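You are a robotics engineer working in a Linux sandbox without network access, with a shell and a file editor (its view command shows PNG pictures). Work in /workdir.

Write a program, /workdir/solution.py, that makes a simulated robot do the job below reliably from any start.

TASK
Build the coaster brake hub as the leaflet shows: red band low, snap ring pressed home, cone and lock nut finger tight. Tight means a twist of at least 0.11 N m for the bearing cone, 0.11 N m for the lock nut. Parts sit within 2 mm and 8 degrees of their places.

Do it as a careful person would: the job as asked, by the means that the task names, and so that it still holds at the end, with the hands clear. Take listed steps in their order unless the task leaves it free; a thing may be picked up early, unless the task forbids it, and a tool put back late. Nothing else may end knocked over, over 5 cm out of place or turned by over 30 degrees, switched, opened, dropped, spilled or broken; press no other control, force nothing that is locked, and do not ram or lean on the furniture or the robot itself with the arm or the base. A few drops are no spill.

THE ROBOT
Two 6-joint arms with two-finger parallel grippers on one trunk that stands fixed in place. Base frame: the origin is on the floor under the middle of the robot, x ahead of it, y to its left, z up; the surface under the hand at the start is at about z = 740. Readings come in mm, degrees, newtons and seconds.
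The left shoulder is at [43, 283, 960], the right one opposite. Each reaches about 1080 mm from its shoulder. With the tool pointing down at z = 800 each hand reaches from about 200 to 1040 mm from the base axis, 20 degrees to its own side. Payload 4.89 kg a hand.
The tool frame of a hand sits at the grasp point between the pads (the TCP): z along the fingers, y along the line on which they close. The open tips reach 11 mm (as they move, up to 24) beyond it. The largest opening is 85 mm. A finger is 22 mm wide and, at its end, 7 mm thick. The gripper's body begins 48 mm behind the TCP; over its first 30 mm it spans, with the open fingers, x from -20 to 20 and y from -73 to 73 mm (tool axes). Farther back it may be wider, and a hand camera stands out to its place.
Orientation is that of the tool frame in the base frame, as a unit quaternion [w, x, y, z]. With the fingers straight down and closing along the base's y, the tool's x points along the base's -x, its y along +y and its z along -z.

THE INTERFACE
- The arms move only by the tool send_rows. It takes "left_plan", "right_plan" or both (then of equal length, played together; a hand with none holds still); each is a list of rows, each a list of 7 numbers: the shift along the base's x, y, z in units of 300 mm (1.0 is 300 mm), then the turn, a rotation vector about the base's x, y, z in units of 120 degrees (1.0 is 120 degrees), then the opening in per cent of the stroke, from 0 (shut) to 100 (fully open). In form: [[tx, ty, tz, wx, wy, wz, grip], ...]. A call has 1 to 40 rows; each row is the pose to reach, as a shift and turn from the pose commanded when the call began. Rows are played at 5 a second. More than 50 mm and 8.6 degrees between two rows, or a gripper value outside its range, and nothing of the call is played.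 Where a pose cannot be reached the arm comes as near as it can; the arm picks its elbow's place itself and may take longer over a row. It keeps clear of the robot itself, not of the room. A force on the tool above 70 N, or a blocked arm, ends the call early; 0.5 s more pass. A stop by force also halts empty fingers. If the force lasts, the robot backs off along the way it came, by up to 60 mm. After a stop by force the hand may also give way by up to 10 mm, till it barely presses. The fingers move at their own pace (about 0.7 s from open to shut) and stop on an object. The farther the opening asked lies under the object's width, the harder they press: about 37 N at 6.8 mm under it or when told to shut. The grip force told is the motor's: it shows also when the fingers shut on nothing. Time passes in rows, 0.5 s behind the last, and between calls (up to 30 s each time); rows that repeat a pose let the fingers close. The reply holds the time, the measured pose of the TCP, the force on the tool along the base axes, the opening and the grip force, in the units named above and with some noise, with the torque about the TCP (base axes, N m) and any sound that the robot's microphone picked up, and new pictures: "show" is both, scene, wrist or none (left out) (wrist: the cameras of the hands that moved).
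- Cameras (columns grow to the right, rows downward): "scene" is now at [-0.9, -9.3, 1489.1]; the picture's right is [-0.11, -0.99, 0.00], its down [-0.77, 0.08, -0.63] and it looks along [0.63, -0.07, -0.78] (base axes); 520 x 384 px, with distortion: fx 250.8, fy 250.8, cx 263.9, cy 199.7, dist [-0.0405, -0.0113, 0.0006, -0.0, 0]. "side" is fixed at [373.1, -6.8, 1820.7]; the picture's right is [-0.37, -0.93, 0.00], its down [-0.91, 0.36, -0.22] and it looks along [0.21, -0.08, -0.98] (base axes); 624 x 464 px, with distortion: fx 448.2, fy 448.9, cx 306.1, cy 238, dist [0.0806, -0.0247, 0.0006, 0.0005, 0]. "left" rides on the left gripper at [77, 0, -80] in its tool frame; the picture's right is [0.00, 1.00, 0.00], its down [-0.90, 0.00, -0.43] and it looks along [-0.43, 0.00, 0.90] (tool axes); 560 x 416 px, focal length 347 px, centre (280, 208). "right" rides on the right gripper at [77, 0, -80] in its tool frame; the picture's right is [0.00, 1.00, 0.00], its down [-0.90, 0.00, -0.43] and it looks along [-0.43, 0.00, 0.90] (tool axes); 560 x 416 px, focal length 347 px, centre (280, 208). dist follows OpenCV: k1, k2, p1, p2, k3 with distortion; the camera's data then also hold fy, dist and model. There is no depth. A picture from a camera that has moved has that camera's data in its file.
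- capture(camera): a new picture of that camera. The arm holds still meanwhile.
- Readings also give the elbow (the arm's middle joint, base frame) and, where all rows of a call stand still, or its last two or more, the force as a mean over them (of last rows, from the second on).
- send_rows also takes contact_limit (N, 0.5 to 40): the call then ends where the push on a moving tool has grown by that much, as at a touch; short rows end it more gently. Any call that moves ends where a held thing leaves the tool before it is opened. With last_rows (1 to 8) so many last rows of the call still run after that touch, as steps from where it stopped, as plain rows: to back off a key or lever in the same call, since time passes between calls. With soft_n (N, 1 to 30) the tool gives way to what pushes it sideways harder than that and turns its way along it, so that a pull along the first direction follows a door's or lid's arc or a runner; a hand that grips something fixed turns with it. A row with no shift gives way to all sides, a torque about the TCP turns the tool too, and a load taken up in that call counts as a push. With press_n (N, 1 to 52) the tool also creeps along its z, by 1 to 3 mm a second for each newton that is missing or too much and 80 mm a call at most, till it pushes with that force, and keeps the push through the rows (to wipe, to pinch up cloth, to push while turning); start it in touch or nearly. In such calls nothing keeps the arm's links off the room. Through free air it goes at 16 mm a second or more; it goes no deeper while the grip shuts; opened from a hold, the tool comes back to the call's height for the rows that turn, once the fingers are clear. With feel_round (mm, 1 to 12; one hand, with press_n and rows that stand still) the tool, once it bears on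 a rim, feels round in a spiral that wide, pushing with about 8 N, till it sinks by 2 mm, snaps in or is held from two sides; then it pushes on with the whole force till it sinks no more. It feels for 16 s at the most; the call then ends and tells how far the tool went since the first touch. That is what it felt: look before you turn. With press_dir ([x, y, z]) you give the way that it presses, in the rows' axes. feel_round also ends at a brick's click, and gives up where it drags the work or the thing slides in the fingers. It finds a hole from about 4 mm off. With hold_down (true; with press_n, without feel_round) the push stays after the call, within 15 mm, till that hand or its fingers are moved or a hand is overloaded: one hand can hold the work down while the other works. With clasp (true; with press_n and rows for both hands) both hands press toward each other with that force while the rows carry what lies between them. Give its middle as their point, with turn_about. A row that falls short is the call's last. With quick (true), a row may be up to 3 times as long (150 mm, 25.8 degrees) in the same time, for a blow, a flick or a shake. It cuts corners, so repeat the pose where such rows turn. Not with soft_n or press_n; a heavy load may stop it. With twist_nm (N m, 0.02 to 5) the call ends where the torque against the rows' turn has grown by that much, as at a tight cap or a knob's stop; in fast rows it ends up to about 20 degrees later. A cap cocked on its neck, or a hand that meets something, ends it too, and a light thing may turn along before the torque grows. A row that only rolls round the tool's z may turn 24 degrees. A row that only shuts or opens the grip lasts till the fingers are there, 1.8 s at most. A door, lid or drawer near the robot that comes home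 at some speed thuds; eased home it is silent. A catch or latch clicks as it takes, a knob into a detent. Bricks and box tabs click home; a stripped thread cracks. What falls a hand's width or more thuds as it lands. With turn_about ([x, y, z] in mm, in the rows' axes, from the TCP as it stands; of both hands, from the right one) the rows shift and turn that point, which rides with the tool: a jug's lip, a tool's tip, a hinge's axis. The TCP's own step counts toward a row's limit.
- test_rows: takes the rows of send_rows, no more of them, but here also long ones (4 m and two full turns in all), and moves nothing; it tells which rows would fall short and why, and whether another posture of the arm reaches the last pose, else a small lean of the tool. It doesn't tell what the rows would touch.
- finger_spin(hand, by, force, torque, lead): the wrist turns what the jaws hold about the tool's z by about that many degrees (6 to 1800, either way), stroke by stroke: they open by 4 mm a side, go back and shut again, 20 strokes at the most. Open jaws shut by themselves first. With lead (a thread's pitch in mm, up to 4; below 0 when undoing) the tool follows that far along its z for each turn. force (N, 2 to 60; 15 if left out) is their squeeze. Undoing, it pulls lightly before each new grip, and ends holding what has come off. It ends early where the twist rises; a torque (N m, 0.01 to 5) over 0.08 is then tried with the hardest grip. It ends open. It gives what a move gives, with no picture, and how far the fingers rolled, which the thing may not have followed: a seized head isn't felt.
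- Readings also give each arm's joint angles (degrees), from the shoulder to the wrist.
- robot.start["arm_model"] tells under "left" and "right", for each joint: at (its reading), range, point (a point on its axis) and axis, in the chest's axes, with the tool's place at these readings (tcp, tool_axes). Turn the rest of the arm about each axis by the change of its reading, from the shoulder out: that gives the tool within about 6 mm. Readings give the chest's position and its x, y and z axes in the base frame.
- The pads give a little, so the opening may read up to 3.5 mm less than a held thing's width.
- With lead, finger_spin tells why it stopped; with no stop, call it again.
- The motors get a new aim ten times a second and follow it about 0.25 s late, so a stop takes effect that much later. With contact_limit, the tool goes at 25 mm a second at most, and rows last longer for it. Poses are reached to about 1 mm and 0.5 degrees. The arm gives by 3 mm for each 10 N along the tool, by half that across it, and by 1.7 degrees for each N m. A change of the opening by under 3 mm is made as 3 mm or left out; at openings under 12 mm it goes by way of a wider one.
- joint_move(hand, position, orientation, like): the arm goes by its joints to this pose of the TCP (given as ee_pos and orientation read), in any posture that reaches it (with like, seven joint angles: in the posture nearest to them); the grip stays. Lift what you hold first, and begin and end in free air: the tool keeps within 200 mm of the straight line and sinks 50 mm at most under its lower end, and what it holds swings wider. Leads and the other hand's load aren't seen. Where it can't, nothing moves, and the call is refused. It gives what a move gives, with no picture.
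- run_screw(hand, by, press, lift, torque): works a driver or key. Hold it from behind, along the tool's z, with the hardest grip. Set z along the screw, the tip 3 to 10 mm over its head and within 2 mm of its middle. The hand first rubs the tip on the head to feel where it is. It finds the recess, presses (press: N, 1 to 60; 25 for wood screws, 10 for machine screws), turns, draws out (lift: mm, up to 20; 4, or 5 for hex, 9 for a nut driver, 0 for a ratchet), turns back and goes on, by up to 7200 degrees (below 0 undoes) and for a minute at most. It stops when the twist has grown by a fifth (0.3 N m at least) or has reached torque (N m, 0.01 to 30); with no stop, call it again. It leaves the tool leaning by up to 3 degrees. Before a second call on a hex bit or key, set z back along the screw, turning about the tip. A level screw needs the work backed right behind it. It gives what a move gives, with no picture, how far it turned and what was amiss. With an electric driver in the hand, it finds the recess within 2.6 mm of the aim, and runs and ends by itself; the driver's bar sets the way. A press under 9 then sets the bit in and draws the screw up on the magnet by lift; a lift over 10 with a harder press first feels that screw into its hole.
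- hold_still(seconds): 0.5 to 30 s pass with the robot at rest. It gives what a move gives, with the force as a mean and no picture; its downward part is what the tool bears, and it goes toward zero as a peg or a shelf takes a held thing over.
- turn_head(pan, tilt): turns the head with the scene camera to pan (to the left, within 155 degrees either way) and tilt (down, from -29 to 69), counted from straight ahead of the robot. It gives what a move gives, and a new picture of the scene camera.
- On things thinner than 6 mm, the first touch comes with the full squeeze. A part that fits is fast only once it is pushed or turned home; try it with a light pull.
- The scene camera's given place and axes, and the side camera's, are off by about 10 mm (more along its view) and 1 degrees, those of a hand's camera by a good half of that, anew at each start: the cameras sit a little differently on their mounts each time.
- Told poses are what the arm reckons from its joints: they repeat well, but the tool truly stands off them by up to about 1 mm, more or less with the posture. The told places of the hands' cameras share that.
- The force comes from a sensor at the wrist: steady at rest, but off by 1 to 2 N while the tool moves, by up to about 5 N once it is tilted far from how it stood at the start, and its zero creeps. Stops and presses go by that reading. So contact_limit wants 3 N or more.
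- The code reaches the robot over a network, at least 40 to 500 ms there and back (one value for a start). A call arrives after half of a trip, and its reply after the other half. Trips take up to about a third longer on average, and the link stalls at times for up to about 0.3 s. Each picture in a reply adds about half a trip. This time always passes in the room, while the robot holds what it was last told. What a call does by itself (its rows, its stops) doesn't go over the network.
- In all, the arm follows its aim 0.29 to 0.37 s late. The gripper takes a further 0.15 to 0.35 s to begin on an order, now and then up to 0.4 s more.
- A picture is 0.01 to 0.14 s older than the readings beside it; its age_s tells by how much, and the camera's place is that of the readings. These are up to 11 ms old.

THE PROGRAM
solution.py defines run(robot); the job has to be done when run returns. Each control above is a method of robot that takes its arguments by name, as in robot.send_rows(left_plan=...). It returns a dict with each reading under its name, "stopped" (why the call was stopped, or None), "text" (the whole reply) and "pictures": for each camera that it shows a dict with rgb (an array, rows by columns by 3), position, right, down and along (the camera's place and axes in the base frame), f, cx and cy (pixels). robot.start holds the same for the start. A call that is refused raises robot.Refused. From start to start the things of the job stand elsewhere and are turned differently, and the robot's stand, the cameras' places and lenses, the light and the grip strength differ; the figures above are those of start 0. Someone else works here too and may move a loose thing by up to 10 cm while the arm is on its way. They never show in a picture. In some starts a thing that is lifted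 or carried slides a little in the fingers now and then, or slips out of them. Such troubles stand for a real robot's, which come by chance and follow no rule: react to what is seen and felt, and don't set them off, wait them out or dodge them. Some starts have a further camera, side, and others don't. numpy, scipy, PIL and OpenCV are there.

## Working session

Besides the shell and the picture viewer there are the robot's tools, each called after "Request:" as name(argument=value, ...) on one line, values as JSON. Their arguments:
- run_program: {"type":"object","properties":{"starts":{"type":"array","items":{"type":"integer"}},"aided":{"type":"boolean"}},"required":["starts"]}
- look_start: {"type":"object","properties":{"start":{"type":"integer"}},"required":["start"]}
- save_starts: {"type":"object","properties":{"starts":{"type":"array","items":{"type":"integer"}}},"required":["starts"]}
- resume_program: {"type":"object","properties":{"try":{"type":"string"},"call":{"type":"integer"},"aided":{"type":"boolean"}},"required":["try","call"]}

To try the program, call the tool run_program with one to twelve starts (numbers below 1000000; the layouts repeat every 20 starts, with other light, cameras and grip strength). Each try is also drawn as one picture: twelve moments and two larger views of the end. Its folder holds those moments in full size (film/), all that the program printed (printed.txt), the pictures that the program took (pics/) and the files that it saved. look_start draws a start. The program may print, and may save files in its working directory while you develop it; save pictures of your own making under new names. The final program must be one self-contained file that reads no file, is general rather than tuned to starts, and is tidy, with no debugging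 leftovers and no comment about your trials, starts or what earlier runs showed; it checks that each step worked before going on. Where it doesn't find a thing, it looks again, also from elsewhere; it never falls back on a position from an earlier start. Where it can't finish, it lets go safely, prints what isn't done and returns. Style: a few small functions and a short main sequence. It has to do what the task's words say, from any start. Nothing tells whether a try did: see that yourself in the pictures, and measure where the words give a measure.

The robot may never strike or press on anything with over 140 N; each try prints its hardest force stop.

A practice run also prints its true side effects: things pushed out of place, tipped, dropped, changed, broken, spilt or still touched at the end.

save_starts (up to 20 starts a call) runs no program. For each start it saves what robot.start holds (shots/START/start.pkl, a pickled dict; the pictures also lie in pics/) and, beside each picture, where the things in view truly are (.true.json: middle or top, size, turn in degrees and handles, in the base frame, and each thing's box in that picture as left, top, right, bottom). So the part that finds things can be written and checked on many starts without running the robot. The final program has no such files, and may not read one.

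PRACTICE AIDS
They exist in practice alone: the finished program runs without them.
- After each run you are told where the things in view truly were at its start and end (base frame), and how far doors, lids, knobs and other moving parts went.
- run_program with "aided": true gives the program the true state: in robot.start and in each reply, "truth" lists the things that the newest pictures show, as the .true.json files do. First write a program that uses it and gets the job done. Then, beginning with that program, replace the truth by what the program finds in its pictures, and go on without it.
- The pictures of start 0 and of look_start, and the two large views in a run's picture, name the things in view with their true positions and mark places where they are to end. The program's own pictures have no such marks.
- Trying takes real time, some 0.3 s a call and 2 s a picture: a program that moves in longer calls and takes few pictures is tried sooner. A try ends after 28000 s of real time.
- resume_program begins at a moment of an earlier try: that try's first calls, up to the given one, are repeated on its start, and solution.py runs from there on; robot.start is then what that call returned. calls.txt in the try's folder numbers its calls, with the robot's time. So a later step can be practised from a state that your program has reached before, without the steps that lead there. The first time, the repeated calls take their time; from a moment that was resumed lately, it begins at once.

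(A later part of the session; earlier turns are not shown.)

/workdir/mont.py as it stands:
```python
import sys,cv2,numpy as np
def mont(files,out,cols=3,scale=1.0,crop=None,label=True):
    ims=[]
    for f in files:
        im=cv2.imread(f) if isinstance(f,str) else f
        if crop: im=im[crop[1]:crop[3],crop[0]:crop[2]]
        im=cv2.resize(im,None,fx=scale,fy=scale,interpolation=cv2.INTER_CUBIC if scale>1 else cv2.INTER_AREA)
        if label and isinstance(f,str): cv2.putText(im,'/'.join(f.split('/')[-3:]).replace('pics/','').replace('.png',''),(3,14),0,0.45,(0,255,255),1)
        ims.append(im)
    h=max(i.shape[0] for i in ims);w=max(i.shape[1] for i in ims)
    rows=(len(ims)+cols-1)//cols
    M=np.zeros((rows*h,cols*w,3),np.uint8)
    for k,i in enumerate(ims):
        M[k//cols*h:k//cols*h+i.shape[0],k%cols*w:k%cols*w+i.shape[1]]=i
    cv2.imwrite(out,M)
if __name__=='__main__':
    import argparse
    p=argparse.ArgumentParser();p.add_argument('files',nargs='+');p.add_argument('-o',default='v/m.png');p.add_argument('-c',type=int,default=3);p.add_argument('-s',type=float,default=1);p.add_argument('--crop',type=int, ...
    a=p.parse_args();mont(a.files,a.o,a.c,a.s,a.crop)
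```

```bash
cd /workdir && cat src/d_vision.py src/e_find.py
```

```text
# ---------------------------------------------------------------- pictures

FINGER = Shape((-37.5, 0, rectangle(-11.5, 11.5, -0.3, 7.5)), (-44, -6, rectangle(-9, 9, 6, 13.5)), (-80, -37, rectangle(-17, 17, 0, 36)))

# The bright flanks of the open fingers, drawn in the tool's y and z.
FLANKS = Shape(spacing=1, painted=[(rectangle(y, y + 5.2, -26.4, 7.8), 10.9) for y in (44.2, -49.4)])


class View:
    """A hand camera's picture, placed by the arm's present estimate of the camera's mount."""

    def __init__(self, picture, arm):
        self.rgb, self.arm, self.focal = np.ascontiguousarray(picture["rgb"]), arm, picture["f"]
        self.centre = np.array([picture["cx"], picture["cy"]]) - 0.5
        self.smooth = cv2.GaussianBlur(np.float32(self.rgb), (0, 0), 0.7)
        axes = Rotation.from_matrix(np.array([picture["right"], picture["down"], picture["along"]]).T).as_matrix()
        self.told = pose(arm.bias + picture["position"], axes)
        self.tool = self.told @ inv(CAMERA)
        self.fingers = [Body("finger", self.tool @ turn(a * Z) @ pose((0, arm.width / 2, tip_reach(arm.width))), FINGER) for a in (0, 180)]
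        self.place(arm.mount)

    def place(self, mount):
        self.T = self.told @ pose(mount[:3]) @ turn(mount[3:])
        self.eye = self.T[:3, 3]

    def project(self, points):
        p = (points - self.eye) @ self.T[:3, :3]
        return p[..., :2] / np.maximum(p[..., 2:], 1) * self.focal + self.centre

    def rays(self, pixels):
        flat = (pixels - self.centre) / self.focal
        return unit(flat @ self.T[:3, :2].T + self.T[:3, 2])

    def inside(self, pixels, margin=2):
        return ((pixels > margin) & (pixels < np.array(self.rgb.shape[1::-1]) - 1 - margin)).all(-1)

    def tints(self):
        red, green, blue = np.moveaxis(np.log(self.smooth + 4), -1, 0)
        return np.stack([red - green, blue - green, green], -1)

    def materials(self):
        """Per material, how likely each pixel shows it."""
        tints = self.tints() - self.arm.table_tint
        odds = {name: sum((1 + np.sum(((tints - np.float32(mid)) / np.float32(spread)) ** 2, -1) / 6) ** -4.5 / np.float32(np.prod(spread))
                          for mid, spread in modes) for name, modes in COLOURS.items()}
        total = sum(odds.values())
        return {name: value / total for name, value in odds.items()}

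    def open_to_view(self, bodies):
        """1 for the pixels that show neither the fingers nor one of the bodies; flat tops count as ground."""
        mask = np.zeros(self.rgb.shape[:2], np.uint8)
        for body in (*self.fingers, *bodies):
            depth = (body.middle - self.eye) @ self.T[:3, 2]
            if depth > 20 and self.inside(self.project(body.middle), -1.5 * self.focal * body.shape.radius / depth):
                body.paint(mask, self.project, 12 if body.kind in GROUND else -1e9)
        return np.float32(1 - cv2.dilate(mask, np.ones((3, 3))))


def ray_gaps(a, b, pixels_a, pixels_b):
    """By how many pixels matched rays of two views miss each other, and how far off they meet."""
    u, v, base = a.rays(pixels_a), b.rays(pixels_b), b.eye - a.eye
    normal = np.cross(u, v)
    size = np.linalg.norm(normal, axis=1) + 1e-9
    depths = np.array([np.sum(np.cross(base, w) * normal, 1) / size ** 2 for w in (v, u)])
    return normal @ base / size * a.focal / np.hypot(*depths), depths


def match_features(views):
    sift, matcher, found = cv2.SIFT_create(1500, contrastThreshold=0.006, enable_precise_upscale=True), cv2.BFMatcher(), []
    for view in views:
        mask = np.full(view.rgb.shape[:2], 255, np.uint8)
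        mask[245:, :185] = mask[245:, 375:] = 0
        keys, codes = sift.detectAndCompute(cv2.cvtColor(view.rgb, cv2.COLOR_RGB2GRAY), mask)
        found.append((view, np.array([key.pt for key in keys]), codes))
    pairs = []
    for (a, at_a, codes_a), (b, at_b, codes_b) in itertools.combinations([f for f in found if len(f[1]) > 2], 2):
        good = [(m.queryIdx, m.trainIdx) for m, n in matcher.knnMatch(codes_a, codes_b, k=2) if m.distance < 0.72 * n.distance]
        if len(good) > 8:
            u, v = at_a[[i for i, _ in good]], at_b[[j for _, j in good]]
            gaps, depths = ray_gaps(a, b, u, v)
            height = a.eye[2] + a.rays(u)[:, 2] * depths[0]
            keep = np.flatnonzero((abs(gaps) < 30) & (depths.min(0) > 90) & (depths.max(0) < 900) & (height > TABLE - 60))
            keep = keep[np.argsort(u[keep, 0])][::len(keep) // 120 + 1]
            if len(keep) > 6:
                pairs.append((a, b, u[keep], v[keep]))
    return pairs


def table_tint(views):
    """The commonest greenish tint in the pictures."""
    tints = np.concatenate([view.tints()[:240:4, ::4].reshape(-1, 3) for view in views])
    tints = tints[(tints[:, :2] < -0.02).all(1)]
    middle = np.median(tints, 0)
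    for reach in (0.1, 0.06, 0.04):
        middle = np.median(tints[np.linalg.norm((tints - middle)[:, :2], axis=1) < reach], 0)
    return middle


def calibrate(arm, views):
    """Finds how the camera truly sits on the hand, from what its pictures have in common and from the open fingers in them."""
    def misses(mount):
        for view in views:
            view.place(mount)
        return np.concatenate([ray_gaps(*pair)[0] for pair in pairs])

    def anchored(spin):
        return np.r_[apply(inv(CAMERA) @ frame, FLANKS.middle) - apply(turn(spin), seen), spin]

    pairs, still, frame = match_features(views), copy.copy(views[0]), pose(axes=np.array([Y, Z, X]).T)
    if len(pairs) < 6:
        raise Failed("the %s camera sees too little to be calibrated" % arm.side)
    for scale in (4, 1.2, 0.4):
        arm.mount = least_squares(misses, arm.mount, loss="cauchy", f_scale=scale, x_scale=[1, 1, 1, 0.15, 0.15, 0.15]).x
    still.smooth, still.fingers = np.mean([view.smooth for view in views], 0), []
    for _ in range(2):
        still.place(arm.mount)
        flanks = [Body("flanks", still.tool @ pose(at) @ frame, FLANKS) for at in (0 * X, X * 2, -X * 2, Z * 2, -Z * 2)]
        best = max(flanks, key=lambda body: fit(body, [still], freedom([4, 4, 4], [0, 0, 0])))
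        seen = apply(inv(still.T), best.middle)
        arm.mount = anchored(least_squares(lambda spin: misses(anchored(spin)), arm.mount[3:], loss="cauchy", f_scale=0.4).x)
    arm.table_tint = table_tint(views)
    return np.median(abs(misses(arm.mount)))


def sample(image, pixels):
    flat = np.float32(pixels).reshape(-1, pixels.shape[-2], 2)
    return cv2.remap(image, flat, None, cv2.INTER_LINEAR, borderMode=cv2.BORDER_REPLICATE).reshape(pixels.shape[:-1] + image.shape[2:])


def seen_edges(body, view, others=()):
    """The points and tangents, in the body's own frame, of the edges that the view shows."""
    points, tangents = body.shape.edges(apply(inv(body.T), view.eye))
    world = apply(body.T, points)
    keep = view.inside(view.project(world), 4) & (world[:, 2] > TABLE - 3)
    for cover in (body, *view.fingers, *others):
        keep[keep] = ~cover.hides(world[keep], view.eye)
    return points[keep], tangents[keep]


def edge_offsets(view, points, tangents, reach):
    """For edge points: the picture's normal, how far along it a contrast lies (pixels), and how strong that is."""
    at = view.project(points)
    along = unit(view.project(points + 0.2 * tangents) - at)
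    normal = along[:, ::-1] * [1, -1]
    steps = np.arange(-reach - 1, reach + 1.01, 0.5)
    line = at[:, None] + steps[:, None] * normal[:, None]
    colours = sum(sample(view.smooth, line + k * along[:, None]) for k in (-1.2, 0, 1.2)) / 3
    slope = np.linalg.norm(colours[:, 2:] - colours[:, :-2], axis=-1) / (colours.mean((1, 2))[:, None] + 30)
    left, mid, right = slope[:, :-2], slope[:, 1:-1], slope[:, 2:]
    merit = np.sqrt(mid) * ((mid >= left) & (mid > right)) * np.exp(-0.5 * (steps[2:-2] / reach) ** 2)
    best = np.arange(len(at)), merit.argmax(1)
    fine = 0.25 * (left[best] - right[best]) / np.minimum(left[best] - 2 * mid[best] + right[best], -1e-6)
    return normal, steps[2:-2][best[1]] + np.clip(fine, -0.5, 0.5), np.clip((mid[best] * (merit[best] > 0) - 0.04) / 0.12, 0, 1)


def freedom(shift, spin, axes=np.eye(3)):
    """The motions that a fit may make: the spread of shifts along, and of turns about, the axes."""
    moves = np.zeros((6, 6))
    moves[:3, :3], moves[3:, 3:] = axes * shift, axes * spin
    return moves


def fit(body, views, moves, others=(), reaches=(8, 5, 3, 2, 1.5)):
    """Moves the body until its edges lie on those in the pictures. Returns the share of them that do."""
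    start, pivot, x, share = body.T, body.middle, np.zeros(6), 0.0
    for reach in reaches:
        edges = [(view, *seen_edges(body, view, others)) for view in views]
        edges = [edge for edge in edges if len(edge[1])]
        if not edges:
            return 0.0
        for _ in range(3):
            rows = []
            for view, points, tangents in edges:
                points = apply(body.T, points)
                normal, offset, strength = edge_offsets(view, points, tangents @ body.T[:3, :3].T, reach)
                local = (points - view.eye) @ view.T[:3, :3]
                pull = np.c_[normal, -np.sum(normal * local[:, :2], 1) / local[:, 2]] @ view.T[:3, :3].T * (view.focal / local[:, 2:])
                rows.append(np.c_[pull, np.radians(np.cross(points - body.middle, pull)), offset, strength])
            rows = np.concatenate(rows)
            J, offset, strength, step = rows[:, :6] @ moves, rows[:, 6], rows[:, 7], np.zeros(6)
            for _ in range(4):
                weight = 0.5 * strength / (1 + ((offset - J @ step) / (0.35 * reach)) ** 2) ** 2 * 1.5 / reach
                step = np.linalg.solve(J.T * weight @ J + np.eye(6), J.T @ (weight * offset) - x)
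            x = x + step
            body.T = pose((moves @ x)[:3]) @ turn((moves @ x)[3:], pivot) @ start
            share = np.mean(strength * np.exp(-0.5 * ((offset - J @ step) / 0.8) ** 2))
    return share



# ---------------------------------------------------------------- finding things

CELL = 3.0
GRID = np.stack(np.meshgrid(np.arange(240, 1080, CELL), np.arange(-660, 660, CELL), [TABLE]), -1)[:, :, 0]


def ground(points, bodies):
    """The points, moved to the height of the table, board or base plate under them."""
    height = np.full(points.shape[:-1], TABLE)
    for body in bodies:
        if body.kind in GROUND:
            top = body.shape.layers[0]
            height[top.distance(apply(inv(body.T), points) * [1, 1, 0] + Z) < 0] = TABLE + top.z1
    return np.concatenate([points[..., :2], height[..., None]], -1)


def mosaic(views, material, points, known=()):
    """How much the views agree that they show the material at the points."""
    total, count = 0, 0.3
    for view in views:
        pixels, free = view.project(points), view.open_to_view(known)
        weight = view.inside(pixels) * (np.linalg.norm(points - view.eye, axis=-1) < 580)
        total, count = total + weight * sample(view.materials[material] * free, pixels), count + weight * sample(free, pixels)
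    return np.float32(total / count)


def contrast_kernel(mask, band):
    """Weights that take the mean inside the mask, less the mean of a band around it."""
    rim = cv2.dilate(mask, cv2.getStructuringElement(cv2.MORPH_ELLIPSE, (2 * band + 1,) * 2)) - mask
    return np.float32(mask / max(mask.sum(), 1) - rim / max(rim.sum(), 1))


def match_flat(layers, yaws):
    """The best poses on the table for flat outlines, each given with a mosaic that it should stand out in."""
    found = []
    for yaw in yaws:
        score = 0
        for image, outlines, band in layers:
            half = int(max(abs(outline).max() for outline in outlines) * 1.42 / CELL) + band + 1
            mask = np.zeros((2 * half + 1,) * 2, np.uint8)
            for outline in outlines:
                cv2.fillPoly(mask, [np.int32((outline @ turn(yaw * Z)[:2, :2].T / CELL + half) * 16)], 1, shift=4)
            score = score + cv2.filter2D(image, -1, contrast_kernel(mask, band), borderType=cv2.BORDER_CONSTANT)
        found.append((score.max(), pose(GRID.reshape(-1, 3)[score.argmax()]) @ turn(yaw * Z)))
    return max(found, key=lambda item: item[0])


def find_table(views):
    """Per cell of the grid, how far inside the table top it lies."""
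    green = cv2.morphologyEx(np.uint8(mosaic(views, "table", GRID) > 0.6), cv2.MORPH_OPEN, np.ones((7, 7)))
    if not green.any():
        raise Failed("the table is not to be seen")
    top = cv2.fillConvexPoly(np.zeros_like(green), cv2.convexHull(cv2.findNonZero(green)), 1)
    return cv2.distanceTransform(np.pad(top, 1), cv2.DIST_L2, 3)[1:-1, 1:-1] * CELL


def find_furniture(views, table):
    """The two boards, the fixture and the leaflet."""
    flat, yaws, found = freedom([3, 3, 0], [0, 0, 3]), range(0, 360, 4), []
    wood, steel = mosaic(views, "wood", GRID + 12 * Z), mosaic(views, "steel", GRID + 25 * Z)
    for kind, seats in SEATS.items():
        outlines = [SHAPES[part].layers[-1].loops[0] + at[:2] for part, at in seats if part not in METALS]
        board = Body(kind, match_flat([(wood, SHAPES[kind].layers[0].loops, 4), (steel / 2, outlines, 2)], yaws)[1])
        fit(board, views, flat)
        wood[board.distance(GRID + 6 * Z) < 0] = 0
        found.append(board)
    steel = mosaic(views, "steel", GRID + 33 * Z) * (ground(GRID, found)[..., 2] == TABLE) * (table > 0)
    found.append(Body("fixture", match_flat([(steel, [circle(20), np.array(ARM_OUTLINE)], 3)], yaws)[1]))
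    fit(found[-1], views, flat)
    paper = mosaic(views, "steel", GRID + 3 * Z, found) * (GRID[..., 0] > found[-1].T[0, 3] + 50)
    front = match_flat([(paper, [rectangle(0, 60, -210, 210)], 5), (-paper, [rectangle(-20, 0, -210, 210)], 1)], range(-40, 41, 2))[1]
    found.append(Body("leaflet", front @ turn(90 * X)))
    return found


@functools.lru_cache(None)
def rests(kind, tilt):
    """The poses in which a part may rest at that tilt, its middle over the origin."""
    shape, found = SHAPES[kind], []
    spins = {"brake shoe": range(0, 360, 45 if tilt else 15), "lock nut": (0, 20, 40), "hub sprocket": (0, 9, 17)}.get(kind, [0])
    yaws = range(0, 180 if tilt == 90 and kind not in ONE_WAY else 360, 45 if tilt == LEANING else 20) if tilt % 180 else [0]
    for yaw, spin in itertools.product(yaws, spins):
        T = turn(yaw * Z) @ turn(tilt * Y) @ turn(spin * Z)
        found.append(shifted(T, -apply(T, shape.middle) * [1, 1, 0] - apply(T, shape.points)[:, 2].min() * Z))
    return found


class Patch:
    """The part of a view around a point, at about a millimetre to the pixel, as evidence for a material."""

    def __init__(self, view, centre, radius, material, known):
        self.view, self.size = view, 2 * int(radius) + 1
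        self.scale = (centre - view.eye) @ view.T[:3, 2] / view.focal
        self.corner = view.project(centre) - int(radius) / self.scale
        free, warp = view.open_to_view(known), np.c_[np.eye(2), -self.corner] * self.scale
        self.free, self.evidence = (cv2.warpAffine(cv2.GaussianBlur(image, (0, 0), 0.3 / self.scale), warp, (self.size,) * 2)
                                    for image in (free, free * view.materials[material]))

    def project(self, points):
        return (self.view.project(points) - self.corner) * self.scale

    def rate(self, body, shifts):
        """For shifts of the body: how well its silhouette stands out, and how much of it can be seen."""
        mask = body.paint(np.zeros((self.size,) * 2, np.uint8), self.project)
        left, top, width, height = cv2.boundingRect(mask)
        mask = np.pad(mask[top:top + height, left:left + width], 4)
        at = self.project(body.middle + shifts) - self.project(body.middle) + [left - 4, top - 4]
        return [sample(cv2.filter2D(image, -1, kernel, anchor=(0, 0), borderType=cv2.BORDER_CONSTANT), at)
                for image, kernel in ((self.evidence, contrast_kernel(mask, 4)), (self.free, np.float32(mask / max(mask.sum(), 1))))]


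def patches(views, kind, centre, reach, known):
    """Patches of the nearest views that show the place."""
    views = [view for view in views if view.inside(view.project(centre), 5) and 60 < (centre - view.eye) @ view.T[:3, 2] < 520]
    views = sorted(views, key=lambda view: np.linalg.norm(centre - view.eye))[:7]
    return [Patch(view, centre, 1.3 * (SHAPES[kind].radius + reach) + 8, METALS.get(kind, "steel"), known) for view in views]


def standing_out(body, near, shifts=np.zeros((1, 3))):
    contrast, seen = np.sum([patch.rate(body, shifts) for patch in near], 0)
    return contrast / np.maximum(seen, 0.4 + 0.2 * len(near))


def missing(body, views, known):
    """Whether the views show the body's place well, and the body not in it."""
    near = patches(views, body.kind, body.middle, 3, known)
    shifts = np.array([(x, y, 0) for x in range(-3, 4) for y in range(-3, 4)])
    seen = sum(patch.rate(body, shifts)[1][24] for patch in near)
    body.last = (seen, standing_out(body, near, shifts).max() if near else 0)  #dev
    return seen > 0.7 and standing_out(body, near, shifts).max() < 0.2


def band_share(shell, views):
    """How much of the place where the shell should have its band is red."""
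    band, reds = apply(shell.T, np.c_[circle(21.6), np.full(60, 25)]), [0]
    for view in views:
        seen = band[~shell.hides(band, view.eye)]
        if len(seen):
            tint = sample(view.tints() - view.arm.table_tint, view.project(seen))
            reds.extend((tint[:, 0] > 0.4) & (tint[:, 1] > -0.15))
    return np.mean(reds)


def fit_resting(body, views, known, propped):
    """Fits a part that rests flat or, if propped, leans on something."""
    moves = freedom([3, 3, 3 * propped], [6 * propped, 6 * propped, 8])
    if body.kind == "brake shoe" and abs(body.T[2, 2]) < 0.5:
        moves[2, 2], moves[3:, 3] = 2, 15 * body.T[:3, 2]
    return fit(body, views, moves, known, (5, 3, 2, 1.5))


def recognise(kind, views, centre, known, reach=10, guess=None):
    """The part near a place, in the pose that suits the views best, and how well it does (about 1.4 if it is there)."""
    near = patches(views, kind, centre, reach, known)
    if not near:
        return None, 0
    views, steps = [patch.view for patch in near], np.arange(-reach, reach + 0.1)
    base, places = ground(centre, known), ground(centre + np.array([(x, y, 0) for x in steps for y in steps]), known)
    guesses = []
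    for tilt in (0, LEANING, *LYING.get(kind, ())):
        scores = [(standing_out(Body(kind, shifted(T, base)), near, places - base), T) for T in rests(kind, tilt)]
        for score, T in sorted(scores, key=lambda item: -item[0].max())[:3]:
            guesses.append((score.max(), tilt == LEANING, shifted(T, places[score.argmax()])))
    least, found = max(score for score, _, _ in guesses) - 0.2, []
    if guess is not None:
        guesses += [(1, True, guess), (1, False, guess)]
    for score, propped, T in guesses:
        if score > least:
            body = Body(kind, T)
            merit = fit_resting(body, views, known, propped) + standing_out(body, near)[0]
            merit += 0.3 * band_share(body, views) if kind == "hub shell" else 0
            tilt = angle(body.T[:3, 2], Z)
            found.append((body, merit - 0.06 * propped - 0.3 * (propped and tilt < 3) + 0.04 * (tilt < 1)))
    found.sort(key=lambda item: -item[1]); found[0][0].alts = found  #dev
    return max(found, key=lambda item: item[1])


def fit_spin(body, views, known, spins):
    """Turns the body about its axis by the one of the spins that suits the views best."""
    trials = [Body(body.kind, body.T @ turn(spin * Z)) for spin in spins]
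    shares = [fit(trial, views, freedom([0.5, 0.5, 0.5], [0, 0, 4], body.T[:3, :3]), known, (3, 2, 1.5)) for trial in trials]
    note('   spins', np.array(shares), np.array([heading(t.T[:3, 0]) for t in trials]).round())  #dev
    body.T = trials[np.argmax(shares)].T


def search(kind, views, known, table):
    """Looks for a part all over the table."""
    shape = SHAPES[kind]
    points, size = ground(GRID, known) + min(shape.middle[2], 15) * Z, min(shape.radius, 25) / CELL
    image = mosaic(views, METALS.get(kind, "steel"), points, known) * (table > 6)
    peaks = cv2.GaussianBlur(image, (0, 0), 0.5 * size) - cv2.GaussianBlur(image, (0, 0), 1.3 * size)
    found, top = [(None, 0)], max(peaks.max(), 0.1)
    while peaks.max() > 0.4 * top and len(found) < 6 and found[-1][1] < 1.2:
        centre = points.reshape(-1, 3)[peaks.argmax()]
        peaks[np.linalg.norm(points - centre, axis=-1) < shape.radius + 15] = 0
        found.append(recognise(kind, views, centre, known, 8 + int(0.25 * shape.radius)))
    return max(found, key=lambda item: item[1])
```

```bash
cd /workdir && cat src/g_bench.py src/h_job.py
```

```text
# ---------------------------------------------------------------- looking and fetching

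# Hand poses from which an arm sees its side of the table: x, y, yaw (both mirrored for the right arm) and pitch.
OVERVIEW = [(440, 430, 0, -10), (420, 120, 0, -12), (590, 50, 20, -12), (600, 230, 85, -5), (560, 300, -30, 20),
            (600, 330, -90, 0), (640, 490, -15, -15), (800, 420, 10, -15), (790, 230, -50, -5), (740, 80, 15, -8)]
AXLE_TOP = TABLE + SHAPES["fixture"].high[2]


def view_pose(target, distance, yaw, pitch):
    """The hand pose that has the target a little above the middle of its picture."""
    T = hand_pose((0, 0, 0), yaw, pitch)
    camera = T @ CAMERA @ turn(4 * X)
    return shifted(T, target - distance * camera[:3, 2] - camera[:3, 3])


class Bench:
    """The two arms, and what is known about the things in front of them."""

    def __init__(self, robot):
        self.arms = [Arm(robot, side) for side in ("left", "right")]
        self.furniture, self.loose, self.built = [], [], []
        self.fixture = self.table = None

    def bodies(self, but=None):
        return [body for body in self.furniture + self.loose + self.built if body is not but]

    def park(self, but=None):
        for arm in self.arms:
            home = hand_pose((380, 560 * arm.sign, 1100), 0)
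            if arm is not but and np.linalg.norm(arm.aim - home) > 5:
                arm.travel(home, self.bodies())

    def overview(self, arm, height=1045):
        self.park(but=arm)
        arm.grip(85)
        views = []
        for x, y, yaw, pitch in OVERVIEW:
            goal = hand_pose((x, y * arm.sign, height), yaw * arm.sign, pitch)
            if arm.room([goal], self.bodies())[0] > 10:
                arm.travel(goal, self.bodies())
                views.append(arm.photo())
        return views

    def look(self, arm, target, count=2, distance=190, pitches=(-25, -10, 5), lowest=830):
        """Pictures of a place from directions that differ, with nothing in between."""
        self.park(but=arm)
        bodies, views = self.bodies(), []
        poses = [view_pose(target, distance + back, yaw, pitch) for back in (0, 35, 80) for pitch in pitches for yaw in range(-120, 121, 30)]
        poses = [T for T, gap in zip(poses, arm.room(poses, bodies)) if gap > 10 and T[2, 3] > lowest + 20]
        eyes = np.array([(T @ CAMERA)[:3, 3] for T in poses]).reshape(-1, 3)
        around = target + np.c_[polar(12, np.arange(0, 360, 60)), np.zeros(6)]
        others = [body for body in bodies if body.distance(target[None])[0] > 12]
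        hidden = np.array([sum(body.hides(around, eye).mean() for body in others) for eye in eyes])
        for _ in range(count):
            spread = np.min([angle(eyes - target, view.eye - target) for view in views], 0) if views else -angle(eyes - target, Z) / 2
            effort = np.array([np.linalg.norm(rotvec(T @ inv(arm.aim))) for T in poses])
            merit = 1.5 * np.minimum(spread, 30) - effort / 6 - np.linalg.norm(eyes - target, axis=1) / 4 - 60 * hidden
            goal = next((poses[k] for k in np.argsort(-merit)[:8] if arm.route(poses[k], bodies)), None)
            if goal is None:
                raise Failed("the %s arm finds no place to look from" % arm.side)
            arm.travel(goal, bodies)
            views.append(arm.photo())
        return views

    def survey(self):
        """Calibrates the cameras, finds everything, and brings both arms to agree on where the axle is."""
        views = []
        for arm in self.arms:
            views.append(self.overview(arm))
            calibrate(arm, views[-1])
        self.take_stock(views[0] + views[1])
        for arm, far in zip(self.arms[::-1], views[::-1]):
            near = self.look(arm, self.fixture.T[:3, 3] + 80 * Z, 5, 170, (-20, 0, 20))
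            calibrate(arm, far + near)
            seen = Body("fixture", self.fixture.T)
            share = fit(seen, near, freedom([3, 3, 3], [0, 0, 1]), self.loose)
            if share < 0.25:
                raise Failed("the axle is not to be seen clearly")
            arm.bias = (self.fixture.T - seen.T)[:3, 3]
            arm.aim, arm.T = shifted(arm.aim, arm.bias), shifted(arm.T, arm.bias)
            note(arm.side, 0, arm.mount); note('  fixture %.2f' % share, seen.T[:3, 3], 'bias', arm.bias)  #dev

    def take_stock(self, views):
        """Finds the boards and all parts that are not built in yet."""
        self.table = find_table(views)
        ring_board, parts_board, fixture, leaflet = find_furniture(views, self.table)
        self.fixture = self.fixture or fixture
        self.furniture, self.loose = [ring_board, parts_board, self.fixture, leaflet], []
        wanted = [step.kind for step in STEPS[len(self.built):]]
        for board in (ring_board, parts_board):
            for kind, seat in SEATS[board.kind]:
                part = Body(kind, board.T @ pose(seat))
                if kind in wanted and not missing(part, views, self.bodies()):
                    wanted.remove(kind)
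                    self.loose.append(part)
                note('  seat', kind, np.array(getattr(part, 'last', 0)))  #dev
        for kind in sorted(wanted, key=lambda kind: -SHAPES[kind].radius):
            part, merit = search(kind, views, self.bodies(), self.table)
            if merit > 0.85:
                self.loose.append(part)
                note('  found', kind, '%.2f' % merit, part.middle, 'tilt %.0f' % angle(part.T[:3, 2], Z))  #dev

    def nearer_arm(self, point):
        return self.arms[0] if point[1] > 30 else self.arms[1]

    def inspect(self, part):
        """Takes a close look at a part and its neighbours."""
        views = self.look(self.nearer_arm(part.middle), part.middle)
        found, merit = recognise(part.kind, views, part.middle, self.bodies(but=part), guess=part.T)
        note('  inspect %.2f' % merit, found.middle, found.middle - part.middle, 'tilt %.1f' % angle(found.T[:3, 2], Z), 'yaw %.0f' % heading(found.T[:3, 0]), ['%.2f/%d' % (m, angle(b.T[:3, 2], Z)) for b, m in found.alts[1:5]])  #dev
        if merit < 0.8:
            raise Failed("the %s is no longer where it was" % part.kind)
        part.T = found.T
        if part.kind == "hub sprocket":
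            fit_spin(part, views, self.bodies(but=part), SPINS[part.kind])
        for other in self.loose:
            if other is not part and np.linalg.norm(other.middle - part.middle) < 130 and missing(other, views, self.bodies(but=other)):
                raise Failed("the %s is no longer where it was" % other.kind)
        return views

    def free_spots(self, near):
        """Places on the table or a board with much room around them."""
        spots = ground(GRID[::13, ::13][(self.table[::13, ::13] > 70)], self.furniture)
        spots = spots[(abs(spots[:, 0] - 560) < 190) & (abs(spots[:, 1]) < 480)]
        rims = spots[:, None] + np.c_[polar(40, np.arange(0, 360, 30)), np.zeros(12)]
        spots = spots[(ground(rims, self.furniture)[..., 2] == spots[:, 2:]).all(1)]
        standing = self.loose + self.built + self.furniture[2:]
        room = np.min([body.distance(spots + 8 * Z) for body in standing] + [self.furniture[1].distance(spots + 16 * Z) * 10], 0)
        merit, chosen = np.where(room > 35, np.minimum(room, 110) - np.linalg.norm(spots - near, axis=1) / 10, -999), []
        while len(chosen) < 4 and merit.max() > -999:
            chosen.append(spots[merit.argmax()])
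            merit[np.linalg.norm(spots - chosen[-1], axis=1) < 90] = -999
        return chosen

    def way_to_stand(self, part):
        """A way to stand a part up on a free spot or, failing that, to lay it down there with its top toward the robot."""
        def on_spots(turns):
            return [shifted(T, spot - apply(T, part.shape.middle) * [1, 1, 0] - apply(T, part.shape.points)[:, 2].min() * Z)
                    for spot in spots for T in turns]

        spots = self.free_spots(part.middle)
        spins = [turn(a * Z) for a in ((0, 180) if part.kind == "brake shoe" else range(0, 360, 15))]
        yaws = [turn(a * Z) for a in range(0, 360, 30)]
        facing = [turn(a * Z) for a in (150, 180, 210)]
        lying = [turn(-heading(part.T[:3, 2]) * Z) @ pose(axes=part.T[:3, :3])]
        if part.T[2, 2] < -0.5:
            lying = [turn(LYING[part.kind][0] * Y) @ spin for spin in spins]
        for turns in (yaws, [yaw @ turn(13 * Y) @ spin for yaw in yaws for spin in spins], [yaw @ T for yaw in facing for T in lying]):
            way = spots and plan(self.arms, part, on_spots(turns), self.bodies(but=part))
            if way:
                return way
        raise Failed("the %s cannot be gripped where it is" % part.kind)

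    def pick(self, part, way, views):
        arm, grasp, others = way.arm, way.grasp, self.bodies(but=part)
        note('  plan', arm.side, 'pitch', grasp.pitch, 'side', grasp.side, 'held', way.held[:3, 3], 'yaws %.0f %.0f' % (heading(-(way.start @ inv(way.held))[:3, 0]), heading(-(way.goal @ inv(way.held))[:3, 0])), 'tilts %.0f %.0f' % tuple(angle((T @ inv(way.held))[:3, 2], -Z) for T in (way.start, way.goal)), way.goal[:3, 3])  #dev
        self.park(but=arm)
        arm.grip(grasp.width + 9)
        part.T = way.start
        arm.travel(shifted(part.T @ inv(way.held), 40 * Z), self.bodies())
        view = arm.photo()
        if missing(part, [view], others):
            raise Failed("the %s is no longer where it was" % part.kind)
        share = fit(part, [view], freedom([0.7, 0.7, 0], [0, 0, 1]), others, (5, 3, 2, 1.5))
        note('  hover %.2f' % share, np.array(part.last), (part.T - way.start)[:3, 3])  #dev
        goal = part.T @ inv(way.held)
        arm.go(shifted(goal, 25 * Z))
        if arm.sink(goal[2, 3]) > 1.5:
            raise Failed("the fingers meet something beside the %s" % part.kind)
        at = arm.T
        arm.grip(0)
        arm.opening = grasp.width - 8
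        note('  grip', arm.width, (at - goal)[:3, 3], arm.force)  #dev
        if abs(arm.width - grasp.width) > 3.5:
            raise Failed("the %s is not between the fingers" % part.kind)
        arm.held = Body(part.kind, inv(at) @ part.T)
        arm.held.T = shifted(arm.held.T, (way.held - arm.held.T)[1, 3] * Y)
        self.loose.remove(part)
        arm.check(arm.line(shifted(arm.aim, 40 * Z), 4, contact_limit=25))

    def see_held(self, arm):
        """Measures how the part sits between the fingers now."""
        view = arm.photo()
        axes, start = view.tool[:3, :3], view.tool @ arm.held.T
        pivot = apply(view.tool, (tip_reach(arm.width) - 4) * Z)
        trials = []
        for x, z, lean in itertools.product((0, -2.5, 2.5), (0, 2.5, 5), (0, -8, 8)):
            part = Body(arm.held.kind, pose(axes @ [x, 0, z]) @ turn(lean * axes[:, 1], pivot) @ start)
            share = fit(part, [view], freedom([1, 0.5, 1], [0.3, 2, 0.3], axes))
            trials.append((share - 0.05 * bool(x or z or lean), part.T))
        share, T = max(trials, key=lambda trial: trial[0])
        note('  in hand %.2f (%.2f)' % (share, trials[0][0]), (T - start)[:3, 3] @ axes, rotvec(T @ inv(start)) @ axes, 'width', arm.width)  #dev
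        arm.held.T = inv(view.tool) @ T
        return view

    def let_go(self, arm, T):
        """Opens the fingers and draws them up. Returns the part, taken to be at T."""
        part, arm.held = Body(arm.held.kind, T), None
        arm.grip(arm.width + 8)
        arm.rise(15, 4)
        arm.rise(30)
        return part

    def set_down(self, arm, goal):
        arm.travel(shifted(goal @ inv(arm.held.T), 25 * Z), self.bodies())
        self.see_held(arm)
        tool = goal @ inv(arm.held.T)
        arm.go(shifted(tool, 6 * Z), 10)
        arm.sink(tool[2, 3] - 2, 1, 4)
        rest = goal if goal[2, 2] < 0.9 else pose(goal[:3, 3]) @ swing(goal[:3, 2], Z) @ pose(axes=goal[:3, :3])
        self.loose.append(self.let_go(arm, rest))

    def fetch(self, kind, goals, allowed):
        """Takes up a part of that kind so that it can go to one of the goals, standing it up first if need be."""
        for _ in range(5):
            parts = [part for part in self.loose if part.kind == kind]
            if not parts:
                raise Failed("no %s is to be seen" % kind)
            part = max(parts, key=lambda part: part.T[2, 2])
            views = self.inspect(part)
            way = plan(self.arms, part, goals, self.bodies(but=part), allowed) if part.T[2, 2] > 0.9 else None
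            if way:
                self.pick(part, way, views)
                return way
            way = self.way_to_stand(part)
            self.pick(part, way, views)
            self.set_down(way.arm, way.goal)
        raise Failed("the %s does not stay upright" % kind)


# ---------------------------------------------------------------- building

def over_axle(bench, way, seat, outward=0.0):
    """Carries the part over the axle and measures it. Returns the tool pose that has it upright on its seat."""
    arm = way.arm
    arm.travel(shifted(seat @ inv(arm.held.T), (AXLE_TOP + 7 - seat[2, 3]) * Z + outward * seat[:3, 0]), bench.bodies())
    view = bench.see_held(arm)
    F = Body('fixture', bench.fixture.T, Shape((125, 155.3, 4.75), spacing=1)); s = fit(F, [view], freedom([1, 1, 0], [0, 0, 0]), [Body(arm.held.kind, view.tool @ arm.held.T)] + bench.built, (4, 3, 2, 1.5))  #dev
    note('  axle %.2f' % s, (F.T - bench.fixture.T)[:3, 3])  #dev
    return seat @ inv(arm.held.T)


def lower(arm, tool, mouth, slack=1.3):
    """Lowers the held part till the tool is at that pose, lining it up again where its tight fit begins."""
    top = tool[2, 3] + AXLE_TOP + 3 - (tool @ arm.held.T)[2, 3]
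    arm.go(shifted(tool, (top - tool[2, 3]) * Z), 10)
    for height in sorted({min(tool[2, 3] + mouth, top), tool[2, 3]}, reverse=True):
        if height > top - 1:
            continue
        arm.settle(tool)
        for spiral in (1.5, 3, 0):
            beyond = 1.0 * (height == tool[2, 3])
            if arm.sink(height - beyond) < slack + beyond:
                break
            if not spiral:
                raise Failed("the %s does not go down" % arm.held.kind)
            r = arm.play([arm.aim] * 2, press_n=4, feel_round=spiral, press_dir=[0, 0, -1])
            note('   feel', str(r)[30:80], (arm.T - tool)[:3, 3], arm.force)  #dev
            if arm.T[2, 3] - height < slack:
                break


def slide_on(bench, way, step, seat):
    """For a part that the fingers can follow all the way to its seat."""
    lower(way.arm, over_axle(bench, way, seat), step.mouth)


def drop_in(bench, way, step, seat):
    """For a ring whose seat lies in a cup: it is let go just above."""
    arm = way.arm
    tool = shifted(over_axle(bench, way, seat), step.above * Z)
    arm.go(shifted(tool, (arm.aim[2, 3] - tool[2, 3]) * Z), 10)
    arm.sink(tool[2, 3] + step.mouth)
    arm.settle(tool)
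    if arm.sink(tool[2, 3], 0.7, 4) > 1.3:
        raise Failed("the %s does not go down" % step.kind)


def lay_on(bench, way, step, seat):
    """A shoe goes down beside the brake cone, then in against it."""
    arm, outward = way.arm, seat[:3, 0]
    tool = over_axle(bench, way, seat, 6)
    arm.go(shifted(tool, 6 * outward + 25 * Z), 20)
    arm.go(shifted(tool, 2 * outward + 14 * Z), 4)
    arm.settle(shifted(tool, 2 * outward))
    arm.sink(tool[2, 3] + 2)
    r = arm.line(shifted(arm.aim, -4 * outward), 0.7, contact_limit=4)
    note('   in', bool(r), (arm.T - tool)[:3, 3], arm.force)  #dev
    if abs(arm.sink(tool[2, 3] - 2, 0.7, 5) - 2) > 1.8:
        raise Failed("the brake shoe does not sit down")


def close_shoes(bench):
    """Pinches the two shoes together so that the shell can pass over them."""
    middle = bench.fixture.T @ pose((0, 0, 60))
    poses = np.array([middle @ hand_pose((0, 0, 0), yaw, pitch) @ pose((-4 * np.sign(pitch), 0, 5 - tip_reach(33)))
                      for pitch in (28, -28, 40, -40) for yaw in (0, 180, 15, 195, -15, 165)])
    merits = [rate(arm, poses, bench.bodies(), 44, 3) - np.arange(len(poses)) // 12 - (np.arange(len(poses)) % 6 > 1) / 2 for arm in bench.arms]
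    arm, tool = bench.arms[np.max(merits, 1).argmax()], poses[np.max(merits, 0).argmax()]
    note('  pinch', arm.side, np.max(merits), np.max(merits, 0).argmax())  #dev
    bench.park(but=arm)
    arm.grip(46)
    arm.travel(shifted(tool, 30 * Z), bench.bodies())
    arm.sink(tool[2, 3])
    arm.settle(tool)
    arm.grip(31)
    note('  pinched', arm.width, arm.force)  #dev
    arm.grip(46)
    arm.rise(40)


def press_home(bench, arm, seat):
    """Presses the snap ring down with the finger tips until it snaps."""
    arm.grip(36.5)
    tool = hand_pose(seat[:3, 3] + (5 + tip_reach(36.5)) * Z, heading(-arm.aim[:3, 0]))
    arm.go(shifted(tool, 2.5 * Z), 10)
    arm.settle(tool)
    arm.sink(tool[2, 3] - 2, 0.4, 4)
    for force in (15, 30, 42, 52):
        arm.play([arm.aim] * 10, press_n=force)
        note('   press', force, (arm.T - tool)[:3, 3], arm.force, arm.width, 'heard' in arm.reply['text'])  #dev
        if "snap" in arm.reply["text"] or "click" in arm.reply["text"]:
            arm.rise(40, 5)
            return
    arm.rise(40, 5)
    raise Failed("the snap ring does not snap")


def screw_down(bench, way, step, seat):
    """Slides the part down to where the thread takes it, and turns it finger tight."""
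    arm = way.arm
    tool = over_axle(bench, way, seat)
    lower(arm, shifted(tool, step.mouth * Z), 99)
    arm.sink(tool[2, 3], 0.7, 6)
    for _ in range(6):
        reply = arm.read(arm.robot.finger_spin(hand=arm.side, by=1800, force=15, torque=0.2, lead=1.5))
        arm.aim, arm.opening, arm.astray = arm.T, arm.width, True
        note('   spin', (arm.T - tool)[:3, 3], reply['stopped'], [l for l in reply['text'].split('\n') if 'rolled' in l or 'heard' in l])  #dev
        if "torque asked" in str(reply["stopped"]):
            return
    raise Failed("the %s does not get tight" % step.kind)


class Step:
    """A part, the height of its seat over the table, how it is put there, how far above the seat its tight fit begins,
    and how far above the seat it is let go."""

    def __init__(self, kind, height, put=slide_on, mouth=999, above=0):
        self.kind, self.height, self.put, self.mouth, self.above = kind, height, put, mouth, above


STEPS = [
    Step("large dust cover", 34, mouth=13),
    Step("large ball ring", 38, mouth=9),
    Step("clutch spring", 56),
    Step("brake shoe", 45, lay_on),
    Step("brake shoe", 45, lay_on),
    Step("clutch cone", 67, mouth=7),
    Step("hub shell", 38, mouth=33),
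    Step("large ball ring", 104, drop_in, mouth=5, above=2.5),
    Step("driver", 83.5),
    Step("small dust cover", 113, mouth=13),
    Step("hub sprocket", 116, mouth=10),
    Step("snap ring", 119.5, drop_in, mouth=5, above=2),
    Step("small ball ring", 120.7, drop_in, mouth=5, above=2),
    Step("bearing cone", 126.5, screw_down, mouth=9),
    Step("lock nut", 137.7, screw_down, mouth=10),
]


def seats(bench, step):
    """The poses in which the part may end."""
    frame, yaws = bench.fixture.T, range(0, 360, 15)
    if step.kind == "brake shoe":
        taken = [part.T[:3, 0] @ frame[:3, 1] for part in bench.built if part.kind == step.kind]
        yaws = [yaw for yaw in (90, -90) if all(yaw * side < 0 for side in taken)]
    if step.kind == "hub sprocket":
        driver = next(part for part in bench.built if part.kind == "driver")
        yaws = heading((inv(frame) @ driver.T)[:3, 0]) + np.array([0, 120, 240])
    return [frame @ pose(step.height * Z) @ turn(yaw * Z) for yaw in yaws]


def check_seat(bench, arm, part):
    views = bench.look(arm, part.middle, 2, 160, (-5, 10, 25))
    seen = Body(part.kind, part.T)
    if part.kind == "driver":
        fit_spin(seen, views, bench.bodies(part), range(0, 120, 10))
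        part.T = part.T @ turn(heading((inv(part.T) @ seen.T)[:3, 0]) * Z)
    share = fit(seen, views, freedom([1.5, 1.5, 2], [4, 4, 4]), bench.bodies(part))
    note('  seated %.2f' % share, seen.middle - part.middle, rotvec(seen.T @ inv(part.T)), true_state(bench, part.kind))  #dev


def install(bench, step):
    screwed = step.put is screw_down
    if step.kind == "hub shell":
        close_shoes(bench)
    goals = [shifted(seat, step.above * Z) for seat in seats(bench, step)]
    way = bench.fetch(step.kind, goals, lambda grasp: grasp.pitch == grasp.side == 0 if screwed else abs(grasp.pitch) < 45)
    seat = shifted(way.goal, -step.above * Z)
    step.put(bench, way, step, seat)
    bench.built.append(bench.let_go(way.arm, seat))
    if step.kind == "snap ring":
        press_home(bench, way.arm, seat)
    check_seat(bench, way.arm, bench.built[-1])


def recover(bench):
    """Frees the hands and finds everything anew."""
    for arm in bench.arms:
        if arm.held:
            raise Failed("giving up")
        arm.grip(min(arm.width + 6, 85))
        arm.rise(max(30, 930 - arm.aim[2, 3]) if arm.aim[2, 3] < 1000 else 0)
    bench.take_stock(bench.overview(bench.arms[0]) + bench.overview(bench.arms[1]))


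def run(robot):
    robot = Rec(robot)  #dev
    bench = Bench(robot)
    bench.survey()
    finish(bench)


def finish(bench):
    troubles = 0
    while len(bench.built) < len(STEPS) and troubles < 4:
        step = STEPS[len(bench.built)]
        dump(bench, '%02d' % len(bench.built)); note('STEP', len(bench.built), step.kind, 't=%.0f' % bench.arms[1].reply['time_s'])  #dev
        try:
            install(bench, step)
        except Failed as trouble:
            print("Trouble:", trouble)
            troubles += 1
            recover(bench)
    bench.park()
```

```bash
cd /workdir && cat dev.py off.py t14.py show.py; nproc; free -g
```

```text
# ---------------------------------------------------------------- dev only
import pickle, time, os, sys
np.set_printoptions(precision=2, suppress=True, linewidth=160)
REC = []
def note(*a): print(*(['[%d]' % REC[0].n] if REC else []), *a, flush=True)
class Rec:
    def __init__(s, robot):
        s.robot, s.start, s.Refused, s.n, s.last = robot, robot.start, robot.Refused, 0, robot.start
        s.log = open('log.txt', 'w'); s.t0 = time.time(); REC.append(s)
    def __getattr__(s, name):
        def call(**kw):
            r = getattr(s.robot, name)(**kw); s.n += 1
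            side = kw.get('hand') or kw.get('camera') or ('left' if 'left_plan' in kw else 'right')
            if 'left_ee_pos' in r: s.last = r
            a = {k: (len(v) if k.endswith('_plan') else v) for k, v in kw.items()}
            extra = [l for l in r['text'].split('\n') if not l.startswith(('left_', 'right_', 'chest', 'head', 'time_s', 'left joints', 'right joints'))]
            print(s.n, '%.0f' % (time.time() - s.t0), r.get('time_s'), name, a, *[r.get(side + k) for k in ('_ee_pos', '_width', '_contact_force', '_moment')], ' | '.join(extra)[:600], file=s.log, flush=True)
            if name == 'capture':
                pic = dict(r['pictures'][kw['camera']]); pic.update(side=side, width=s.last.get(side + '_width'), truth=r.get('truth'), n=s.n)
                pic['rgb'] = cv2.imencode('.png', pic['rgb'][..., ::-1])[1]
                os.makedirs('pk', exist_ok=True); pickle.dump(pic, open('pk/%04d.pkl' % s.n, 'wb'))
            return r
        return call
def true_state(bench, kind):
    ts = bench.arms[0].robot.robot.capture(camera='scene').get('truth') if bench.arms[0].robot.start.get('truth') else None
    if ts is not None: bench.arms[0].robot.n += 1
    return [(t['centre'], t['yaw'], t['tilt'], t['foot_top_z']) for t in ts or [] if t['name'] == kind]
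def dump(bench, tag):
    d = dict(bench.__dict__); os.makedirs('st', exist_ok=True)
    d['arms'] = [{k: v for k, v in a.__dict__.items() if k not in ('robot', 'reply', 'held')} for a in bench.arms]
    for k in ('furniture', 'loose', 'built'): d[k] = [(b.kind, b.T) for b in d[k]]
    d['fixture'] = bench.fixture.T
    pickle.dump(d, open('st/%s_%04d.pkl' % (tag, REC[0].n), 'wb'))
def restore(bench, f):
    d = pickle.load(open(f, 'rb'))
    for a, x in zip(bench.arms, d.pop('arms')): a.__dict__.update(x)
    for k in ('furniture', 'loose', 'built'): d[k] = [Body(*b) for b in d[k]]
    d['fixture'] = next(b for b in d['furniture'] if b.kind == 'fixture')
    bench.__dict__.update(d)
from core import *
import pickle,glob,json,os,re,time
from mont import mont
np.set_printoptions(precision=2, suppress=True, linewidth=160)
class FakeArm:
    def __init__(s,side): s.side=side; s.mount=np.zeros(6); s.bias=np.zeros(3); s.width=85; s.held=None; s.sign=1 if side=='left' else -1
def loadpic(f):
    p=pickle.load(open(f,'rb')); p['rgb']=cv2.imdecode(p['rgb'],1)[...,::-1]; return p
def mounts(d):
    m={}
    for l in open(d+'/printed.txt'):
        r=re.match(r'(left|right) [^\[]*\[(.*)\]',l)
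        if r and len(r[2].split())==6: m[r[1]]=np.array(r[2].split(),float)
    return m
def views(d,side=None,lo=0,hi=1e9,mount=None):
    arms={s:FakeArm(s) for s in ('left','right')}
    for s,m in (mount or mounts(d)).items(): arms[s].mount=m
    out=[]
    for f in sorted(glob.glob(d+'/pk/*.pkl')):
        if not lo<=int(f[-8:-4])<=hi: continue
        p=loadpic(f)
        if p['side'] in arms and side in (None,p['side']):
            a=arms[p['side']]; a.width=p['width']; v=View(p,a); v.n=p['n']; v.truth=p['truth']; out.append(v)
    return out
def truth(s):
    T={}
    for f in glob.glob(f'/workdir/shots/{s%20}/pics/*.true.json'):
        for t in json.load(open(f))['things']: T[(t['name'],tuple(t['centre']))]=t
    return list(T.values())
def bgr(v,gamma=1): return np.clip(255*(v.rgb[...,::-1]/255.)**gamma,0,255).astype(np.uint8).copy()
def draw(v,bodies,at=None,half=60,sc=3,gamma=0.7,others=()):
    im=bgr(v,gamma)
    c=v.project(bodies[0].middle if at is None else np.array(at,float)) if half else np.array([280,208])
    hx,hy=(half,half) if half else (280,208)
    o=np.round(c-[hx,hy]); M=np.array([[sc,0,(0.5-o[0])*sc-0.5],[0,sc,(0.5-o[1])*sc-0.5]])
    im=cv2.warpAffine(im,M,(int(2*hx*sc),int(2*hy*sc)),flags=cv2.INTER_CUBIC)
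    for b in bodies:
        p,t=b.shape.edges(apply(inv(b.T),v.eye)); p=apply(b.T,p); ok=~b.hides(p,v.eye)
        for o_ in list(others)+v.fingers: ok&=~o_.hides(p,v.eye)
        for u in v.project(p[ok])@M[:,:2].T+M[:,2]:
            if abs(u).max()<5000: cv2.circle(im,tuple(np.int32(u*16)),12,(255,0,255),-1,cv2.LINE_AA,4)
    return im
def rundir(s): return f'/workdir/runs/008_start{s}' if s<20 else f'/workdir/runs/021_start{s}' if s<32 else f'/workdir/runs/022_start{s}'
def truth_run(s):
    T={}
    for f in sorted(glob.glob(rundir(s)+'/pk/*.pkl')):
        for t in pickle.load(open(f,'rb'))['truth'] or []: T[(t['name'],tuple(t['centre']))]=t
    return list(T.values()) or truth(s)
NAMES={'hub parts board':'parts board'}
def truth_bodies(s):
    out=[]
    for t in truth_run(s):
        k=NAMES.get(t['name'],t['name'])
        if k not in SHAPES: continue
        T=turn((t['yaw']+90*(k=='brake shoe'))*Z); b=Body(k,T); b.T=shifted(T,t['centre']-b.middle); b.T[2,3]=t['foot_top_z'][0]; b.tilt=t['tilt']; b.t=t; out.append(b)
    return out
def silh(b,v):
    c=v.project(b.middle); r=int(b.shape.radius*v.focal/np.linalg.norm(b.middle-v.eye)*1.5)+2
    u=np.stack(np.meshgrid(np.arange(-r,r+1),np.arange(-r,r+1)),-1).reshape(-1,2)+np.int32(c)
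    u=u[v.inside(u)]
    m=np.zeros(v.rgb.shape[:2],np.uint8)
    if len(u):
        P=v.eye+v.rays(u)*(np.linalg.norm(b.middle-v.eye)+b.shape.radius*1.3); h=b.hides(P,v.eye)
        for f in v.fingers: h&=~f.hides(P,v.eye)
        m[u[h,1],u[h,0]]=1
    return m
def survey(s):
    V=views(rundir(s))
    for side in ('left','right'):
        VV=[v for v in V if v.arm.side==side]; VV[0].arm.table_tint=table_tint(VV)
    return V
def showmat(v):
    M=v.materials; col={'table':(60,120,60),'wood':(120,180,200),'steel':(255,120,120),'brass':(0,255,255),'copper':(0,0,255)}
    return np.uint8(sum(M[k][...,None]*np.array(c) for k,c in col.items()))
from off import *
import sys
class R0: start=pickle.load(open('shots/0/start.pkl','rb'))
for s in map(int,sys.argv[1:]):
    B=Bench(R0); W=[Body(*b) for b in pickle.load(open(f'/tmp/world{s}.pkl','rb'))]; B.furniture,B.loose,B.fixture=W[:4],W[4:],W[2]
    B.table=find_table(survey(s)); out=[]
    for step in STEPS:
        part=max([p for p in B.loose if p.kind==step.kind],key=lambda p:p.T[2,2]); screwed=step.put is screw_down; t=time.time(); txt=''
        goals=[shifted(x,step.above*Z) for x in seats(B,step)]
        try:
          for k in range(4):
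            way=plan(B.arms,part,goals,B.bodies(part),lambda g:g.pitch==g.side==0 if screwed else abs(g.pitch)<45) if part.T[2,2]>0.9 else None
            if way: break
            way=B.way_to_stand(part); g=way.goal; txt+='<%s%d tilt %d->%d tool %d/%d>'%(way.arm.side[0],way.grasp.pitch,angle(part.T[:3,2],Z),angle(g[:3,2],Z),*[angle((T@inv(way.held))[:3,2],-Z) for T in (way.start,g)])
            part.T=g if g[2,2]<0.9 else pose(g[:3,3])@swing(g[:3,2],Z)@pose(axes=g[:3,:3])
          out.append(txt+'%s%d'%(way.arm.side[0],way.grasp.pitch)+('(%.0fs)'%(time.time()-t) if time.time()-t>8 else '')); part.T=shifted(way.goal,-step.above*Z)
        except Failed as e: out.append(txt+'FAIL '+step.kind); part.T=seats(B,step)[0]
        B.loose.remove(part); B.built.append(part)
    print(s,' '.join(out),flush=True)
from off import *
import sys
V=[v for v in views(sys.argv[1]) if str(v.n) in sys.argv[2:] or len(sys.argv)==2]
print([v.n for v in V])
ims=[bgr(v,0.7) for v in V]
for v,im in zip(V,ims): cv2.putText(im,str(v.n),(3,14),0,0.5,(0,255,255),1)
mont(ims,'v/m.png',3,1.0)
2
               total        used        free      shared  buff/cache   available
Mem:               3           0           3           0           0           3
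Swap:              0           0           0
```

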